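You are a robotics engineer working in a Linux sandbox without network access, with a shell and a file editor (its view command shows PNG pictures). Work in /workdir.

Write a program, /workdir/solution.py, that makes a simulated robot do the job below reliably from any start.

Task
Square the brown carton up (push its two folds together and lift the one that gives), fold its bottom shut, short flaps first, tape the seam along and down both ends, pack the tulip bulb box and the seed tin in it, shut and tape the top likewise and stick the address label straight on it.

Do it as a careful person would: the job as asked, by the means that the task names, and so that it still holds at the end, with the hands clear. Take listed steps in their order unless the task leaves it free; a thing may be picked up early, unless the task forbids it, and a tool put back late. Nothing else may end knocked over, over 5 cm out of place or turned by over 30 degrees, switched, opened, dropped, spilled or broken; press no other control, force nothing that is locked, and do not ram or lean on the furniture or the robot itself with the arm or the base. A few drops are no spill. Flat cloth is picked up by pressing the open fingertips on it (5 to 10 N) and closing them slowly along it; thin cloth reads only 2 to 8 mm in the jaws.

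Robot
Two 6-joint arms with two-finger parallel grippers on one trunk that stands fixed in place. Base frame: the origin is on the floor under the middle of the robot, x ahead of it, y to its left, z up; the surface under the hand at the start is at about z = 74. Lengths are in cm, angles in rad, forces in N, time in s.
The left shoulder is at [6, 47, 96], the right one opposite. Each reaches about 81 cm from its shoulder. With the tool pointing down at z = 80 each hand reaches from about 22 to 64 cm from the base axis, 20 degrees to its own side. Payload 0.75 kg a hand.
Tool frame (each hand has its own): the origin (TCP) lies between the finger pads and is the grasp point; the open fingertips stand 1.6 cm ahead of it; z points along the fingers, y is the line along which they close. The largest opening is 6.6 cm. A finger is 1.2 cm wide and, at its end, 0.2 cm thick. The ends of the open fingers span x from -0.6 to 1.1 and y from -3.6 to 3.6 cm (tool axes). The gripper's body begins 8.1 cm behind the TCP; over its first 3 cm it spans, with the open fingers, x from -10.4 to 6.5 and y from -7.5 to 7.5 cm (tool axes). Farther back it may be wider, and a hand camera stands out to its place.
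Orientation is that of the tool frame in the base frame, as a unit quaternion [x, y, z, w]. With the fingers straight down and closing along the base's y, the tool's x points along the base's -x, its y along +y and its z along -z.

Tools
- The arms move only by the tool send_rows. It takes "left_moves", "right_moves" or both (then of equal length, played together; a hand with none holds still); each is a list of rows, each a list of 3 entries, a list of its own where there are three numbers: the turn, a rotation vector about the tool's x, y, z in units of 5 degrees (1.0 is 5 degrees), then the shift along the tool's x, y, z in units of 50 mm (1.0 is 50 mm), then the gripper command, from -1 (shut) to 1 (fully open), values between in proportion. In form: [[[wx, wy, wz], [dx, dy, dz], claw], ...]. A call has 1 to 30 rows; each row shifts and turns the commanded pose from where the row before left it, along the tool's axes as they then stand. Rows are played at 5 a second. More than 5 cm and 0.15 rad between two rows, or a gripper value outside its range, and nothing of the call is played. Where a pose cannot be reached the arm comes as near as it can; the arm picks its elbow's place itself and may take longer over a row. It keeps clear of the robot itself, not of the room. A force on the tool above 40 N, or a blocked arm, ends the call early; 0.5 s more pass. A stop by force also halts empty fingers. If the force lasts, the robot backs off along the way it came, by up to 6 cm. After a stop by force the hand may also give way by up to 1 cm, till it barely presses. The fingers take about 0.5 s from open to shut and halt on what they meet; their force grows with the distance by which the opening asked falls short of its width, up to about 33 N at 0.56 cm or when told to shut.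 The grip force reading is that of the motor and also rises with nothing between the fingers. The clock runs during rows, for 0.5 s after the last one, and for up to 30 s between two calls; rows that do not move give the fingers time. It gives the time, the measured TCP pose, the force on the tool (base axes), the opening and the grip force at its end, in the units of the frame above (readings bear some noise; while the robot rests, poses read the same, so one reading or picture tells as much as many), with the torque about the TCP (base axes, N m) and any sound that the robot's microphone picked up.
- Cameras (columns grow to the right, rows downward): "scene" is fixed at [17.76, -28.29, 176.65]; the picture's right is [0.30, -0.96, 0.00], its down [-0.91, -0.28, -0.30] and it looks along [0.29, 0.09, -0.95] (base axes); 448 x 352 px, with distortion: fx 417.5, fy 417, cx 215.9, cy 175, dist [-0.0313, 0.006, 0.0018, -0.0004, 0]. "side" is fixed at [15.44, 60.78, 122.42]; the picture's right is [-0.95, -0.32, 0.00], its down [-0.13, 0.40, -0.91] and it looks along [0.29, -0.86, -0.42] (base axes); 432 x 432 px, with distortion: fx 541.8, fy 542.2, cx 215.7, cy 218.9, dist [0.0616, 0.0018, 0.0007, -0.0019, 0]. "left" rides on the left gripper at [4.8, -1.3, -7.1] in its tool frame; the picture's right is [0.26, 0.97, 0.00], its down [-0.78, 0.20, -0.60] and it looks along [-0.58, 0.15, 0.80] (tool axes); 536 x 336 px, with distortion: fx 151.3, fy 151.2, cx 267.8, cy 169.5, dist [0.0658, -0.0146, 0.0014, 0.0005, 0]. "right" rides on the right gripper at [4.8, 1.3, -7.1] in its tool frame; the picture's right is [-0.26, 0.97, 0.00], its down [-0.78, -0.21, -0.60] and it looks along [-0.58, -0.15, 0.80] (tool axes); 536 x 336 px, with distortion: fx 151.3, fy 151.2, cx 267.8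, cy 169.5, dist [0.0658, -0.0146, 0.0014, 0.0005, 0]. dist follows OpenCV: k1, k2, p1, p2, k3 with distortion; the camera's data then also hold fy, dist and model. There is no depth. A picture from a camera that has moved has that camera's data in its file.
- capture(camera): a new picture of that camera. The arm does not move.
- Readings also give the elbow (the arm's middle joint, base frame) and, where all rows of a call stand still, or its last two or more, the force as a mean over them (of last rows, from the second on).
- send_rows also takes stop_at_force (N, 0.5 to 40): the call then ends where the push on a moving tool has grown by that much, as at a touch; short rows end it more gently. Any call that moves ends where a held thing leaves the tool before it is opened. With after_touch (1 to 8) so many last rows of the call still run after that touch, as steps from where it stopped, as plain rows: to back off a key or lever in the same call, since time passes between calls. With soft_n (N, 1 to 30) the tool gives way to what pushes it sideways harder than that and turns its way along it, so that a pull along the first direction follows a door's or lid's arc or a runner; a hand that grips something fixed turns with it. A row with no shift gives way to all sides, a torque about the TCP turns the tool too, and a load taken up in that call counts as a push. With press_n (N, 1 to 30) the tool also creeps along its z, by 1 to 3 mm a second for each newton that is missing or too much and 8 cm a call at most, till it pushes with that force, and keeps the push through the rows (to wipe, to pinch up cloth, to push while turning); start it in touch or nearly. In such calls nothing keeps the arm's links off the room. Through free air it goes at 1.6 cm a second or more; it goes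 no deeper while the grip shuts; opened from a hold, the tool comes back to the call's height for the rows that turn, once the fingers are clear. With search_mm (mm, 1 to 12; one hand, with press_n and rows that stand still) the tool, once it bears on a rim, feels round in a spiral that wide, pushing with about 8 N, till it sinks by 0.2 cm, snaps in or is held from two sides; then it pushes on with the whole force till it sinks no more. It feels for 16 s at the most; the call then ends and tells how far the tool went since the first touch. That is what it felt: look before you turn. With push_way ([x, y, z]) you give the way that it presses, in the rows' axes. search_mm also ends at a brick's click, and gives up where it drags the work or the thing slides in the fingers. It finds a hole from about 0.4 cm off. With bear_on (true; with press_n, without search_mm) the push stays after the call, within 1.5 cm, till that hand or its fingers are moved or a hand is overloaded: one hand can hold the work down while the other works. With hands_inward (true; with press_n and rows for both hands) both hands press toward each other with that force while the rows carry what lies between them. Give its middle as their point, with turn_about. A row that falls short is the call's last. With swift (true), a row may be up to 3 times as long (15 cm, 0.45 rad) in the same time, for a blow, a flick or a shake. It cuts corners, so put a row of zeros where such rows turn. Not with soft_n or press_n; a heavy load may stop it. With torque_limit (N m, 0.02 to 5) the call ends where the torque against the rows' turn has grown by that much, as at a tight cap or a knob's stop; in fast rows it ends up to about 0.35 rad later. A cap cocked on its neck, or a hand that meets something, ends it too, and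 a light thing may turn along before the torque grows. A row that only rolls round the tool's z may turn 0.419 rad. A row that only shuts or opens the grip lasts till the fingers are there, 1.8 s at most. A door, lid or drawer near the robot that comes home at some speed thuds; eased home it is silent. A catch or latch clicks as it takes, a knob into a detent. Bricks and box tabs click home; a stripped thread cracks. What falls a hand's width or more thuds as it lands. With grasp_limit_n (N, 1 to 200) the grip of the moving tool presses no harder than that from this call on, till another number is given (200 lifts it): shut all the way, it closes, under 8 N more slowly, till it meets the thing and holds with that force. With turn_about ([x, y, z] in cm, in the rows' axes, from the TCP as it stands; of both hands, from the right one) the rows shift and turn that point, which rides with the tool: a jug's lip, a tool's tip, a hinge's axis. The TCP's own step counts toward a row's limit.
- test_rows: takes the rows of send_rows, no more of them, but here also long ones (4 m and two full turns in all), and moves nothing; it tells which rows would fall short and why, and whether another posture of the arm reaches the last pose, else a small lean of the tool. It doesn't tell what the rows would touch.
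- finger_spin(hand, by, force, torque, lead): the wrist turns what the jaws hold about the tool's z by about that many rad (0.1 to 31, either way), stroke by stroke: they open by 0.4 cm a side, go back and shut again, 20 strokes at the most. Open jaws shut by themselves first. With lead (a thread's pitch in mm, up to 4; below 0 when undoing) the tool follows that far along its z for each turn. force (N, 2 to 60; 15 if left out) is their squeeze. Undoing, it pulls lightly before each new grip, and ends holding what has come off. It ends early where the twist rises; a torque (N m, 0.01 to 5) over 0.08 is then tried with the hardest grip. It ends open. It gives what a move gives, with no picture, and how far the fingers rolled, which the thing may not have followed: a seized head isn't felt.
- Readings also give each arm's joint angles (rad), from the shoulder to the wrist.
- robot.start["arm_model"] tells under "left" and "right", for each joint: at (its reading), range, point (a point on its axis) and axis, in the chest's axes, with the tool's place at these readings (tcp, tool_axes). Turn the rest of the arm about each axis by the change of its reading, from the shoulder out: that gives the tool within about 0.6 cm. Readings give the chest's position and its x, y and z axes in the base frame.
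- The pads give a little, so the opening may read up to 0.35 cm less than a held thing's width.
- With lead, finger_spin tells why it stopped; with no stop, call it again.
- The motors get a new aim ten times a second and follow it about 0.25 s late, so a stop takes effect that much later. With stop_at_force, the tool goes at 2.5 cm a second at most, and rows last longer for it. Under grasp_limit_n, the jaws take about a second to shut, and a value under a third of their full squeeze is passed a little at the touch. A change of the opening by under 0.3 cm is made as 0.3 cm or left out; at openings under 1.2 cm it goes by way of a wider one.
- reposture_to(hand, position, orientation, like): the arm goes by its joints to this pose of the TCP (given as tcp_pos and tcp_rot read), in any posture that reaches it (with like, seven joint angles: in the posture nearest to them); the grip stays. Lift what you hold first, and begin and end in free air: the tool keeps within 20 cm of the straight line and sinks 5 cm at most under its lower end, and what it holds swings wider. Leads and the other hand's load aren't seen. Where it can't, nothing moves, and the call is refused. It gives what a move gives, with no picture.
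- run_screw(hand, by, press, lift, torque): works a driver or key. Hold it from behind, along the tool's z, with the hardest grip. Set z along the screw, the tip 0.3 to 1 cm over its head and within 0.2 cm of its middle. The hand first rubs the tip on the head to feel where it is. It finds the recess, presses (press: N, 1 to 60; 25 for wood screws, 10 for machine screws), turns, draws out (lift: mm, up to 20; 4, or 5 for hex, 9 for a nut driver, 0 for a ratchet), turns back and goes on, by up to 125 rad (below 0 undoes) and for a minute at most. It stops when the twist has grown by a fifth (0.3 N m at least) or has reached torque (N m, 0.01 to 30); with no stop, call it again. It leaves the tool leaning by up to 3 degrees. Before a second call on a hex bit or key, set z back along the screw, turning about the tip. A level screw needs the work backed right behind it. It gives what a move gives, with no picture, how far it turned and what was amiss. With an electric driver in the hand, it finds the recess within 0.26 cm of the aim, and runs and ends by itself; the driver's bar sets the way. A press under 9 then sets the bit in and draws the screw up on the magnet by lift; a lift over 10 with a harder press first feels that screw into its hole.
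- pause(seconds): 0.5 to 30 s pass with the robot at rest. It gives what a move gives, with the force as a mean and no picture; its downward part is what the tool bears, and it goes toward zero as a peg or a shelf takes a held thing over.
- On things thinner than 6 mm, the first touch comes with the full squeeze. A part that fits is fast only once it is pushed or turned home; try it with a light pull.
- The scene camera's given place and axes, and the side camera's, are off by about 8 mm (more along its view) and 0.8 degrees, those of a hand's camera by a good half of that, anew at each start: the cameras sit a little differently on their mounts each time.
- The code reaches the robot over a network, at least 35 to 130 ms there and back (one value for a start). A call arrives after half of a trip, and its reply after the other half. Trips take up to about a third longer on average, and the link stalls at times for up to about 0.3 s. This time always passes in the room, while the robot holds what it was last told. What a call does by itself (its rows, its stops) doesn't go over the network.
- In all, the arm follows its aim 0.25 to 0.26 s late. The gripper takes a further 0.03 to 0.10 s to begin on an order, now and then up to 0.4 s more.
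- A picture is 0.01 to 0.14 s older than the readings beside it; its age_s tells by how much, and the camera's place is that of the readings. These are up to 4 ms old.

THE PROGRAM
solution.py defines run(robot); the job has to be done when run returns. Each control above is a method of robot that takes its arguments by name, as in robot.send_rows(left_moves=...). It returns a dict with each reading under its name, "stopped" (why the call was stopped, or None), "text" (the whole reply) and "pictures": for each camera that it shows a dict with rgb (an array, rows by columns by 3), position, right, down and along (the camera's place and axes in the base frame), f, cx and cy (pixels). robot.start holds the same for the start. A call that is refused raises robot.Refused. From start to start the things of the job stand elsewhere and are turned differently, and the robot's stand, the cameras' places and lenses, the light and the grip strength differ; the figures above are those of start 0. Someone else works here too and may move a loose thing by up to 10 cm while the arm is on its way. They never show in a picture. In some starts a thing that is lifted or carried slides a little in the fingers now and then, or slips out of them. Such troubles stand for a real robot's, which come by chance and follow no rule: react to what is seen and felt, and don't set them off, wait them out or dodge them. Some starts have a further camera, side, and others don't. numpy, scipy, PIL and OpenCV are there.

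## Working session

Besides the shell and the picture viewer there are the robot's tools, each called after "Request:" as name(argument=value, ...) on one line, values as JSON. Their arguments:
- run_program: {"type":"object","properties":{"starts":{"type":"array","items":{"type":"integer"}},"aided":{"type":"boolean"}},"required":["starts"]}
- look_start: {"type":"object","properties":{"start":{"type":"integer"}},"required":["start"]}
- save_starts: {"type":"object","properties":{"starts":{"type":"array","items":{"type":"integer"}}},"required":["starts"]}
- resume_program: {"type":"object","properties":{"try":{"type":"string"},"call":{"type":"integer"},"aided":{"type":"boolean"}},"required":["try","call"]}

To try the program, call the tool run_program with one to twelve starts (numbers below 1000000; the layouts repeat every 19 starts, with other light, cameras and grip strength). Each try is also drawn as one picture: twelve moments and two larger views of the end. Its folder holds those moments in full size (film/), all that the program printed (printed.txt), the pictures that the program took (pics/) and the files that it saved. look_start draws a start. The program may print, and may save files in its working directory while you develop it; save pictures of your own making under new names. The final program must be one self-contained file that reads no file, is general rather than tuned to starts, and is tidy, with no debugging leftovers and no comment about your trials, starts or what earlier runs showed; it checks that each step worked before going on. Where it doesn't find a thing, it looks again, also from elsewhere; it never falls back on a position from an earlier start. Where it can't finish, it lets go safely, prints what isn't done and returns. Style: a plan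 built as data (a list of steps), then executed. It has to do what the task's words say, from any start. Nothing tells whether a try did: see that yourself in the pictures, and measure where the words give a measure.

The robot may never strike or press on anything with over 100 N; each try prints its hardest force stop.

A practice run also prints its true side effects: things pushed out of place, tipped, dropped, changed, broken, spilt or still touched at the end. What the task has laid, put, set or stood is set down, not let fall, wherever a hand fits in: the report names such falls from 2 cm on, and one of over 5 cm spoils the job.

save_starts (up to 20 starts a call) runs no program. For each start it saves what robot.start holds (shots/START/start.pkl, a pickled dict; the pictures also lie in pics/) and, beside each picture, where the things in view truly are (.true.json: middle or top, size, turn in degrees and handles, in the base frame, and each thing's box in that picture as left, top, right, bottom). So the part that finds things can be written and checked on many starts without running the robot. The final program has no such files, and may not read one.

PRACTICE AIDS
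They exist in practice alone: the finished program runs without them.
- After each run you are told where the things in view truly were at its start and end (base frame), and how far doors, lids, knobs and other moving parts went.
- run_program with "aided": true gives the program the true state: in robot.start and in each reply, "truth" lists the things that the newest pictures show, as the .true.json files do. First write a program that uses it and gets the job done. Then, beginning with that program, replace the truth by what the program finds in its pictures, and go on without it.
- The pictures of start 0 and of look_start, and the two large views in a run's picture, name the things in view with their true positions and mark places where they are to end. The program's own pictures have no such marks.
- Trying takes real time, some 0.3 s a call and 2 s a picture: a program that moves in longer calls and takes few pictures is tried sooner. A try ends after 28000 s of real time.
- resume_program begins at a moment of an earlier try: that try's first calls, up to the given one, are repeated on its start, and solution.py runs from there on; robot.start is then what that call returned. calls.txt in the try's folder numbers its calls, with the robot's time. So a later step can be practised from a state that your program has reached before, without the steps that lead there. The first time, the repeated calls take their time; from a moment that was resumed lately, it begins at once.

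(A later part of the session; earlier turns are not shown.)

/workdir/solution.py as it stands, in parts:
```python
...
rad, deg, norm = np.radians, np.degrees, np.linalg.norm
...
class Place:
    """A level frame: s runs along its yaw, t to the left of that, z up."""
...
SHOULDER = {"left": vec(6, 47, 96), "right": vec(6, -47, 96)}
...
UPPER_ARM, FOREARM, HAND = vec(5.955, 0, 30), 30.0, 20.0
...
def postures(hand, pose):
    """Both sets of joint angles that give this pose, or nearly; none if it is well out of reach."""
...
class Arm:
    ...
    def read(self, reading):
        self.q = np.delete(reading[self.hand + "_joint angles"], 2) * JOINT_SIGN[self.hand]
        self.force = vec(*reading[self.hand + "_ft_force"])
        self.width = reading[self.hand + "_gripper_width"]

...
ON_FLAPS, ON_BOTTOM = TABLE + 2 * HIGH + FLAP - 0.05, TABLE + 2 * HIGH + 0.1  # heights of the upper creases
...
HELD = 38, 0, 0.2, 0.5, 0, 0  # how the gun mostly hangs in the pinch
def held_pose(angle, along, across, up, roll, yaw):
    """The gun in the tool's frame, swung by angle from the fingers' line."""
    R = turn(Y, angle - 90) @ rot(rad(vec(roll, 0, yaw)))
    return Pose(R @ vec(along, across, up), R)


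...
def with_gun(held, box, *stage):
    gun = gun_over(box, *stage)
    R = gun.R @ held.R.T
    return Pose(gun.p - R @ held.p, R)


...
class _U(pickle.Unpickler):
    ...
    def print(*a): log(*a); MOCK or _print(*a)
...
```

```bash
cd /workdir && cat src/80_plan.py; cat mock2.py | head -120
```

```text
# ---------------------------------------------------------------- finding room for each stage

HAND_BODY = np.vstack([cuboid((-1.3, 1.3), np.linspace(-7.5, 7.5, 5), (-9.8, -7.5)),
                       cuboid((-10.6, -6), (-2.3, 0, 2.3), (-14, -10)),
                       cuboid(6.5, (-2, 2), -8.3), cuboid(5.3, (-2, 2), -7.2),
                       cuboid((-2.5, 2.5), (-3, 3), (-22, -18, -14))])


def hand_points(poses, width=6.6):
    fingers = [cuboid(both_ways(0.6 + 0.28 * back), both_ways(width / 2 + 0.2 + 0.33 * back), FINGERTIP - back)
               for back in (0, 3, 6)]
    return np.vstack([np.vstack([HAND_BODY, *fingers]) @ pose.R.T + pose.p for pose in poses])


def sheet(s, t, z):
    """Points all over a level rectangle with these ends."""
    return cuboid(*[np.linspace(*ends, int((ends[1] - ends[0]) / 3.5) + 2) for ends in (s, t)], z)


def shortfall(*margins):
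    return sum(min(margin, 0) ** 2 for margin in margins)


class Need:
    """What a stage needs, in the carton's frame: free room, table underfoot, and hands in reach."""

    def __init__(self, room, feet=None, width=6.6, taping=False, **poses):
        self.room = np.vstack([room, *[hand_points(path, width) for path in poses.values()]])
        self.feet, self.taping, self.poses = feet, taping, poses

    def strain(self, job, place):
        points = place.world(self.room) + Z
        points = points[points[:, 2] < TABLE + 16]
        gaps = vec(*[block.distance(points).min(initial=9) for block in job.fixtures(not self.taping)])
        margins = [*2 * (gaps - 1.5), *5 * (gaps - 0.9)]
        for hand, path in self.poses.items():
            path = [place.pose(pose) for pose in path]
            reach = [norm(pose.p - HAND * pose.R[:, 2] - SHOULDER[hand]) for pose in path]
            bend = min((abs(q[4]) for pose in path for q in postures(hand, pose)), default=1)
            margins += [58.5 - max(reach), (min(reach) - 20) / 2, 15 * (bend - 0.27)]
        if self.feet is not None:
            margins.append(job.inland(place.world(self.feet)).min() / 2)
        return shortfall(*margins)


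@cache
def lying_needs():
    """For sliding the flat carton, for cracking it, for raising its walls, and for leaning them over."""
    across = both_ways(HIGH + FLAP - 1)
    feet, body = cuboid((0, 2 * LONG), both_ways(HIGH + 4), 0), sheet((1, FLAT - 1), across, 0.5)
    leaning = np.vstack([sheet((-z, 2 * LONG), both_ways(HIGH + FLAP + 0.5), z) for z in (0, 4, 7.5, 11)])
    stops = [behind_left_fold(ORIGIN, s, 0, angle) for s, angle in product((-3, 0), (0, 100))]
    return (Need(body),
            Need(body, feet, 0, left=[at_left_fold(ORIGIN, s, 0, pitch) for s, pitch in ((1, 66), (-1, 66), (-2, 58))],
                 right=[at_right_fold(ORIGIN, 1, z) for z in (0, 10)]),
            Need(body, left=stops, right=[shifted(astride_fold(ORIGIN, 15, 0), 2.2 * X)]),
            Need(leaning, feet, left=stops, right=[astride_fold(ORIGIN, 135)]))


@cache
def pinch_needs(angle):
    """For each direction from which the right hand can pinch the near flap, the most level first."""
    top = top_wall(ORIGIN, angle)
    return {way: Need(top.p, right=to_near_flap(top, *way)[1:]) for way in product((13, 18, 23), (0, -15, -30))}


@cache
def standing_needs(level):
    """With the upper creases at level: for setting the carton down, for folding its flaps, and for taping them."""
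    low, turned, slack = TABLE - level, *((0, 2) if level == ON_FLAPS else (180, 1))
    body = sheet(both_ways(LONG + slack), both_ways(WIDE + slack), (low + 2, low + 5))
    feet = cuboid(both_ways(LONG + 2 * slack - 4), both_ways(WIDE + 2 * slack - 4), 0)
    left, right = ([at_ends(ORIGIN.moved(z=-HIGH - 1.3 * cos(turned)), way * turned, 3, turned / 10)[hand] for way in (1.0, -1.0)]
                   for hand in HANDS)
    holds = [across_seam(ORIGIN), beside_seam(ORIGIN)]
    stages = (-15, 3, -5), (-15, -5, 0), (13, -4.8, -84), (17, -3, -42)
    gun = np.vstack([drum(12.4, 2.5, (-2.5, 2.5), 5.5), cuboid((-6, 0, 6), (-1.2, 1.2), (-1.7, 1.7)),
                     cuboid((22, 24.7), (-4.5, 2), (-3, 0, 3))])
    return (Need(body, feet, left=left, right=right + [ORIGIN.tool(0, WIDE, 5, 90, 87, -90)] * (level == ON_FLAPS)),
            Need(Z, left=[at_short_flap(ORIGIN, -1, 100, -25, 25), at_far_flap(ORIGIN, 90), *holds]),
            Need(np.vstack([gun @ pose.R.T + pose.p for pose in (gun_over(ORIGIN, *stage) for stage in stages)]), taping=True,
                 right=[with_gun(held_pose(*HELD), ORIGIN, *stage) for stage in stages]))


def standing_place(job, level, needs, distance, slew):
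    """A free place at about that distance from the left shoulder, with the seam pointing to it within slew."""
    rated = []
    for az, farther, yaw in product(range(-76, -51), (-6, -4.5, -3, -2, -1, 0, 1, 2), range(-slew, 13, 4)):
        place = Place((*(SHOULDER["left"] + (distance + farther) * heading(az))[:2], level), az + yaw)
        dislike = ((az + 61) / 10) ** 2 + (farther / (1.5 if farther > 0 else 4)) ** 2 + (1.2 * yaw / slew) ** 2
        rated.append((sum(need.strain(job, place) for need in needs) + dislike, place))
    return min(rated, key=lambda r: r[0])[1]


def best_shift(job, flat, leaning, pinches):
    """The strain and the shift of the best place, right of flat, to lean the walls over and pinch the flap."""
    return min((leaning.strain(job, flat.moved(shift)) + shift / 15
                + min(need.strain(job, flat.moved(shift)) + (pitch - 13) / 10 for (pitch, _), need in pinches.items()), shift)
               for shift in (0, 4, 8, 12))


def lying_strain(job, flat):
    """How ill suited a place is for squaring the carton."""
    _, cracking, raising, leaning = lying_needs()
    return (cracking.strain(job, flat) + raising.strain(job, flat) + shortfall((18 - abs(flat.yaw + 88)) / 4)
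            + best_shift(job, flat, leaning, pinch_needs(85))[0])


def lying_place(job):
    """Where to square the carton: where it lies, unless there is too little room or reach there."""
    sliding, cracking, raising, _ = lying_needs()
    start = job.flat

    def effort(place):
        return norm(place.at(FLAT / 2) - start.at(FLAT / 2)) / 10 + abs(place.yaw - start.yaw) / 8 + (place is not start)

    places = [start] + [Place((x, y, TABLE), start.yaw + yaw) for x, y, yaw in
                        product(range(26, 51, 2), range(-18, 7, 2), range(-24, 25, 6))]
    places.sort(key=lambda place: effort(place) + cracking.strain(job, place) + raising.strain(job, place)
                + shortfall((18 - abs(place.yaw + 88)) / 4))
    return min(places[:60], key=lambda place: effort(place) + lying_strain(job, place)
               + sum(sliding.strain(job, start.toward(place, share)) for share in (0.3, 0.6)))


def box_block(box):
    return Block(box, both_ways(LONG + CARD / 2), both_ways(WIDE + CARD / 2), (TABLE - box.p[2], CARD))


def label_grips(job):
    """For each azimuth and pitch of the left fingers at the label: the room that they need, and their drawback."""
    grips = {}
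    for az, pitch in product((-20, -30, -10, -40), (12, 20)):
        way = to_label(job.label, az, pitch)
        room = hand_points(way[1:5], 3.3)
        grips[az, pitch] = room, (abs(az + 20) / 20 + (pitch - 12) / 8 + shortfall(
            STAND.distance(room).min() - 0.5, 20 * (job.rig.left.posture(way)[0] - 0.1)))
    return grips


def label_strain(box, room, drawback):
    return drawback + shortfall(box_block(box).distance(room).min() - 1.5)


def labelling_place(job):
    """Where the shut carton leaves the left hand room at the feeder."""
    ends = at_ends(ORIGIN.moved(z=1.3 - HIGH), 180, 3, 18)
    need = Need(sheet(both_ways(LONG), both_ways(WIDE), -5), cuboid(both_ways(LONG - 3), both_ways(WIDE - 3), 0),
                left=[ends["left"], at_label(ORIGIN.moved(t=3.4), -20, pitch=26)], right=[ends["right"]])
    grips = label_grips(job).values()

    def cost(place):
        way = norm(place.p - job.box.p)
        return min(label_strain(place, *grip) for grip in grips) + (way > 0) * (1 + way / 10 + need.strain(job, place))

    return min((Place(job.box.p + (x, y, 0), job.box.yaw) for x, y in product(range(-6, 9, 2), range(0, -25, -2))), key=cost)


def working_room(job):
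    """Points that the carton and the hands will sweep in the stages still to come before packing."""
    points = [job.places["bottom"].world(need.room) for need in standing_needs(ON_FLAPS)]
    points += [job.places["packing"].world(standing_needs(ON_BOTTOM)[0].room)]
    sliding, cracking, raising, leaning = lying_needs()
    flat = job.places["flat"]
    shift = best_shift(job, flat, leaning, pinch_needs(85))[1]
    points += [job.flat.toward(flat, share).world(sliding.room) for share in (0, 0.5)]
    points += [flat.world(cracking.room), flat.world(raising.room), flat.moved(shift).world(leaning.room)]
    points = np.vstack(points)
    return points[points[:, 2] < TABLE + 11]


def item_strain(job, item, place, room, margin=0):
    """How badly an item at place is in the way, or out of easy reach."""
    reach = norm((place.p - SHOULDER["left"])[:2])
    return shortfall(item_block(item, place).distance(room).min() - 2 - margin, 57 - margin - reach, (reach - 24) / 2)


def footprint(item, place):
    return place.world(sheet(both_ways(item.length / 2), both_ways(item.width / 2), 1))


def crowding(points, blocks):
    return shortfall(*[2 * (block.distance(points, level=True).min() - 3) for block in blocks])


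def waiting_places(job, item, room, blocks):
    """The best free places on the table for an item, each with its cost."""
    start, rated = job.items[item], []
    for x, y, yaw in product(range(20, 60, 2), range(0, 44, 2), range(-90, 90, 30) if item.oblong else [0]):
        place = Place((x, y, TABLE), start.yaw * item.oblong + yaw)
        points = footprint(item, place)
        footing = job.inland(points).min() - 2
        if footing > -1:
            rated.append((item_strain(job, item, place, room, 1) + item_strain(job, item, place, room, 4) / 20
                          + norm(place.p - start.p) / 20 + abs(yaw) / 120 + shortfall(2 * footing) + crowding(points, blocks), place))
    return sorted(rated, key=lambda r: r[0])[:60]


def waiting_place(job, item, room):
    """Where an item can wait, leaving a place for the other one if that has to move as well."""
    other = TIN if item == TULIPS else TULIPS
    ours = waiting_places(job, item, room, [*job.fixtures(), item_block(other, job.items[other])])
    moves = item_strain(job, other, job.items[other], room) > 0.1
    theirs = [(cost, footprint(other, place)) for cost, place in waiting_places(job, other, room, job.fixtures())] if moves else []
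    return min(ours, key=lambda r: r[0] + min(
        (cost + crowding(points, [item_block(item, r[1])]) for cost, points in theirs), default=0))[1]
import sys,pickle,json,numpy as np,os,io,contextlib,traceback,glob,time
os.environ['MOCK']='1'
ns={'__name__':'sol'}; exec(compile(open('solution.py').read(),'solution.py','exec'),ns); globals().update({k:v for k,v in ns.items() if not k.startswith('__')})
from scipy.spatial import cKDTree
def blk(x,y,z): return np.stack(np.meshgrid(*[np.linspace(a,b,int((b-a)/1.5)+2) for a,b in (x,y,z)]),-1).reshape(-1,3)
BODY=np.vstack([blk((-1.3,1.3),(-7.5,7.5),(-9.8,-7.5)),blk((-10.6,-2),(-2.3,2.3),(-14,-10)),blk((2,5.3),(-2,2),(-9.3,-7.2)),blk((6.4,6.5),(-2,2),(-8.4,-8.3)),blk((-2.5,2.5),(-3,3),(-22,-10))])
def cloud(h,q,w):
    P,J=chain(h,q); f=np.array([[x*(0.6+0.28*min(d,7)),y*(w/2+k*(0.2+0.33*min(d,6))),1.6-d] for d in range(10) for x in (-1,0,1) for y in (-1,1) for k in (0,1)])
    arm=[p+d for p in np.linspace(J[2][0],J[4][0],12) for d in 2.5*np.vstack([np.eye(3),-np.eye(3)])]
    return np.vstack([np.vstack([BODY,f])@P.R.T+P.p,arm])
def where(): return [f.name+':'+str(f.lineno) for f in traceback.extract_stack() if f.filename=='solution.py' and f.lineno>L0 and f.lineno<L1][-1:]
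src=open('solution.py').read().split('\n'); L0=[i for i,l in enumerate(src) if 'squaring the carton' in l][0]; L1=[i for i,l in enumerate(src) if 'development harness' in l][0]
class M:
    class Refused(Exception): pass
    job=None; step=0
    def __init__(s,a):
        s.start=pickle.load(open(f'shots/{a}/start.pkl','rb')); T={}
        for f in sorted(glob.glob(f'shots/{a}/pics/*.true.json')): T.update({t['name']:t for t in json.load(open(f))['things']})
        s.load(s.start,T); s.n=0; s.near={}; s.m=9; s.rows=0; s.T=T
    def load(s,last,truth,sent=None):
        s.l=dict(last); s.l.pop('pictures',0); s.l.pop('truth',0); s.l.update(stopped=None,text=''); s.truth=list(truth.values()); s.start['truth']=s.truth
        s.q={h:np.delete(s.l[h+'_joint angles'],2)*JOINT_SIGN[h] for h in HANDS}; s.p=sent or {h:forward(h,s.q[h]) for h in HANDS}
    def warn(s,what,d):
        w=where(); k=f"{s.step}.{w[0].split(':')[0] if w else ''} {what}"; s.near[k]=round(min(float(d),s.near.get(k,9)),2 if 'room' in what else 1)
    def send_rows(s,**k):
        for i in range(max(len(k.get(h+'_moves',[])) for h in HANDS)):
          C={}
          for h in HANDS:
            for w,d,g in k.get(h+'_moves',[])[i:i+1]:
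                assert norm(d)<=1.0001 and norm(w)*rad(5)<=0.1501 and abs(g)<=1,(w,d,g)
                p,R=s.p[h]; s.p[h]=Pose(p+R@np.array(d)*5,R@rot(np.array(w)*rad(5))); q=inverse(h,s.p[h],s.q[h]); s.rows+=1
                if np.abs(q-s.q[h]).max()>0.45: s.warn(h[0]+' jump room',-np.abs(q-s.q[h]).max())
                s.q[h]=q
                if room(q)<0.02: s.warn(h[0]+' room'+str(np.argmin(np.r_[np.minimum(q-JOINT_LOW,JOINT_HIGH-q),abs(q[4])-0.1])),room(q))
                s.l[h+'_gripper_width']=min(max(3.3*(g+1),s.floor(h)),4.4 if 'pin_short' in (where() or [''])[0] else 9)
                j=s.job
                if j and j.label and j.gun and j.leaflet is not None:
                    C[h]=c=cloud(h,s.q[h],s.l[h+'_gripper_width']); c[:,2]+=max(0,74-c[:,2].min()); B={'stand':[STAND],'leaflet':j.leaflet}; w=(where() or [''])[0].split(':')[0]
                    if h=='right' and j.rig.right.lever.any(): g=np.vstack([drum(12.4,2.5,(-2.5,2.5),5.5),drum(23.45,-3.27,(-2.6,2.6),1.25)]); c=np.vstack([c,(g@j.held.R.T+j.held.p)@s.p[h].R.T+s.p[h].p])
                    if w!='take_label': B['feeder']=feeder_blocks(j.label)
                    else: B['feeder']=feeder_blocks(j.label)[:1]; B['box']=[Block(j.box,both_ways(LONG+0.2),both_ways(WIDE+0.2),(-11,0.3))]
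                    if w not in('take_gun','return_gun') and j.held is None: B['gun']=gun_blocks(j.gun)
                    if w!='carry': B.update({it.name[:3]:[item_block(it,p)] for it,p in j.items.items() if p.p[2]==TABLE})
                    for n,bs in B.items():
                        d=min([b.distance(c).min() for b in bs]+[9])
                        if d<(0.7 if w!='take_label' or n!='feeder' else -0.2):
                            s.warn(h[0]+' '+n,d)
                            if os.environ.get('D'): i=np.argmin(np.min([b.distance(c) for b in bs],0)); print(s.step,h,n,round(d,1),c[i].round(1),((c[i]-s.p[h].p)@s.p[h].R).round(1),s.p[h].p.round(1),file=sys.stderr)
            s.l[h+'_joint angles']=list(np.insert(s.q[h]*JOINT_SIGN[h],2,0))
          if norm(s.p['left'].p-s.p['right'].p)<30:
            A,B=[C[h] if h in C else cloud(h,s.q[h],s.l[h+'_gripper_width']) for h in HANDS]; d=cKDTree(A).query(B,distance_upper_bound=3)[0].min()
            if d<1.0: s.warn('hands',d)
        for h in HANDS: s.l[h+'_joint angles']=list(np.insert(s.q[h]*JOINT_SIGN[h],2,0))
        s.n+=1; return dict(s.l,text='heard: rip, snap' if 'roll' in (where() or [''])[0] else '')
    def floor(s,h):
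        w=[f.name for f in traceback.extract_stack()]; return 5.3 if 'carry' in w else 2.2 if h=='right' and ('take_gun' in w or 'tape_seam' in w or 'return_gun' in w) else 0
    def reposture_to(s,hand,position,orientation,like):
        s.p[hand]=Pose(np.array(position),Rotation.from_quat(orientation).as_matrix()); s.q[hand]=np.delete(like,2)*JOINT_SIGN[hand]; return s.send_rows()
    def capture(s,camera): return {'pictures':s.start['pictures'],'truth':s.truth}
    def pause(s,seconds): return dict(s.l)
if not os.environ.get('FF'): ns['STIFFNESS']=STIFFNESS*1e3; ns['SAG']=0*SAG; ns['FRICTION']=0*FRICTION
def ideal(m):
    T=m.T; J=ns['Job']
    def lying(j):
        if j.flat is None:
            n='brown carton left wall' if 'brown carton left wall' in T else 'brown carton back wall'; t=T[n]; yaw=azimuth(vec(*t['axis']))+90
            j.flat=Place(vec(*t['centre'][:2],TABLE)-(7.68 if 'left' in n else 26)*heading(yaw),wrap(yaw)); j.angle=2
    def item(j,it): t=T[it.name]; return j.items.setdefault(it,Place((*t['centre'][:2],TABLE),t['yaw']))
    def label(j): l=T['address label']; j.label=Place(l['centre'],l['yaw']+90)
    G=json.load(open('guns.json'))
    def gun(j): g=G[str(A)]; j.gun=Place((*g[:2],GUN_LEVEL),g[2])
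    J.find_lying_carton=lying; J.find_item=item; J.find_label=label; J.find_gun=gun; J.confirm_item=lambda j,it:0; J.find_gun_in_hand=lambda j:0
    def box(j,near,*a,**k): j.box=near; j.flaps=a[0]; return 0
    J.find_box=box; ns['PLAN'][0]=ns['PLAN'][0]._replace(action=lambda j:j.rig.park())
    if os.path.exists('mock_extra.py'): exec(open('mock_extra.py').read(),{**globals(),'J':J})
for A in sys.argv[1:]:
    m=M(A); ideal(m); o=io.StringIO(); t0=time.time()
    try:
        with contextlib.redirect_stdout(o): ns['run'](m)
        print(A,'calls',m.n,'rows',m.rows,f'{time.time()-t0:.0f}s',m.near,*[l for l in o.getvalue().split('\n') if l.startswith(('Trouble','GAVE'))or os.environ.get('P') and l.startswith(('   places','   az','   pinch'))],sep=' ')
    except Exception as e:
        print(A,o.getvalue()[-300:]); print(''.join(traceback.format_exception(e)[2:])[-900:])
    if os.environ.get('V'): print(o.getvalue())
```

```bash
cd /workdir && grep -h "places" runs/09[6-9]*/log.txt runs/100*/log.txt | sed 's/.*bottom/bottom/; s/from.*//' | sort -u | cut -c1-110; cat > t26.py <<'E'
import os; os.environ['MOCK']='1'
exec(open('solution.py').read())
for c in ((38.7,-12,-61),(36.7,-11.7,-62),(34.7,-13.6,-69),(40.5,-10,-58)):
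  for lv in (ON_FLAPS,ON_BOTTOM):
    box=Place((*c[:2],lv),c[2])
    for a in (24,31,38):
        out=[]
        for st in ((-15.5,3,-5,-6),(-15.5,-2,0,-2),(-11.5,1.7,-3),(10,1.4,-4),(10.3,1.7,-60),(13.7,-0.3,-90),(12,-4.8,-90),(18,-3,-35)):
            P=with_gun(held_pose(a,*HELD[1:]),box,*st); q=postures('right',P)
            out.append(f"{norm(P.p-HAND*P.R[:,2]-SHOULDER['right']):.1f}/{deg(abs(q[0][4])) if q else 0:.0f}")
        print(c,round(lv),a,*out)
E
python3 t26.py
```

```text
bottom': '(32.8,-16.1,-71)', 'packing': '(29.1,-7.3,-87)', 'top': '(31.6,-13.3,-79)'} 
bottom': '(34.5,-14.2,-69)', 'packing': '(31.9,-6.0,-80)', 'top': '(34.7,-11.9,-72)'} 
bottom': '(37.7,-12.6,-62)', 'packing': '(34.6,-4.6,-73)', 'top': '(38.2,-11.2,-65)'} 
bottom': '(38.2,-11.2,-61)', 'packing': '(37.3,-3.0,-66)', 'top': '(39.3,-10.6,-60)'} 
bottom': '(38.7,-12.0,-61)', 'packing': '(34.6,-4.6,-73)', 'top': '(38.8,-9.7,-60)'} 
bottom': '(38.7,-12.0,-61)', 'packing': '(34.6,-4.6,-73)', 'top': '(39.3,-10.6,-60)'} 
bottom': '(38.7,-12.0,-61)', 'packing': '(37.3,-3.0,-66)', 'top': '(39.3,-10.6,-60)'} 
(38.7, -12, -61) 92 24 59.0/99 59.9/99 60.4/104 53.9/85 52.1/97 55.0/111 54.0/109 52.9/90
(38.7, -12, -61) 92 31 57.2/89 58.0/87 58.3/88 51.6/74 49.8/90 52.7/105 51.7/103 50.6/81
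(38.7, -12, -61) 92 38 55.3/80 56.1/77 56.3/77 49.3/64 47.4/83 50.3/99 49.4/97 48.2/73
(38.7, -12, -61) 84 24 54.2/80 55.9/80 55.9/81 48.9/69 49.6/91 55.6/110 55.3/108 49.3/80
(38.7, -12, -61) 84 31 52.4/73 54.0/71 53.8/71 46.5/59 47.2/85 53.4/104 53.1/102 46.9/72
(38.7, -12, -61) 84 38 50.5/66 52.1/64 51.8/63 44.1/49 44.8/78 51.1/98 50.8/97 44.5/65
(36.7, -11.7, -62) 92 24 59.1/100 60.0/101 60.2/103 52.9/84 49.6/95 52.2/110 51.3/107 50.6/87
(36.7, -11.7, -62) 92 31 57.3/90 58.1/88 58.2/89 50.6/74 47.3/88 49.9/104 49.0/102 48.3/79
(36.7, -11.7, -62) 92 38 55.5/82 56.3/79 56.2/79 48.3/64 44.9/82 47.6/99 46.6/97 46.0/72
(36.7, -11.7, -62) 84 24 54.3/81 56.0/81 55.6/81 47.7/69 47.0/89 52.9/108 52.7/106 46.9/77
(36.7, -11.7, -62) 84 31 52.6/74 54.1/73 53.7/72 45.4/59 44.6/83 50.7/103 50.4/101 44.5/70
(36.7, -11.7, -62) 84 38 50.8/68 52.3/66 51.7/64 43.0/50 42.2/77 48.4/98 48.1/96 42.1/63
(34.7, -13.6, -69) 92 24 59.3/103 60.1/103 59.6/102 50.5/83 43.9/93 45.8/108 45.0/105 45.5/84
(34.7, -13.6, -69) 92 31 57.7/94 58.4/92 57.9/91 48.4/74 41.6/87 43.6/103 42.7/100 43.3/77
(34.7, -13.6, -69) 92 38 56.1/86 56.7/84 56.0/82 46.2/65 39.2/80 41.2/98 40.3/96 40.9/70
(34.7, -13.6, -69) 84 24 54.5/84 56.0/83 55.1/82 45.1/68 40.9/86 46.7/105 46.5/103 41.3/74
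(34.7, -13.6, -69) 84 31 52.9/78 54.4/77 53.3/75 42.9/60 38.5/81 44.4/101 44.3/98 39.0/67
(34.7, -13.6, -69) 84 38 51.4/73 52.8/71 51.5/68 40.6/51 36.1/76 42.1/97 42.1/95 36.6/61
(40.5, -10, -58) 92 24 60.0/103 61.0/106 61.7/107 56.1/87 55.4/99 58.4/111 57.5/109 56.0/93
(40.5, -10, -58) 92 31 58.1/89 59.0/88 59.6/92 53.8/76 53.1/91 56.1/105 55.2/103 53.7/84
(40.5, -10, -58) 92 38 56.1/79 57.0/77 57.5/78 51.4/65 50.7/83 53.7/99 52.8/97 51.3/75
(40.5, -10, -58) 84 24 55.3/81 57.1/81 57.3/83 51.3/71 53.1/93 59.1/111 58.7/109 52.6/82
(40.5, -10, -58) 84 31 53.4/72 55.1/71 55.2/72 48.9/61 50.7/86 56.8/104 56.5/102 50.2/74
(40.5, -10, -58) 84 38 51.4/64 53.1/63 53.1/63 46.5/50 48.3/79 54.4/98 54.1/96 47.9/66
```

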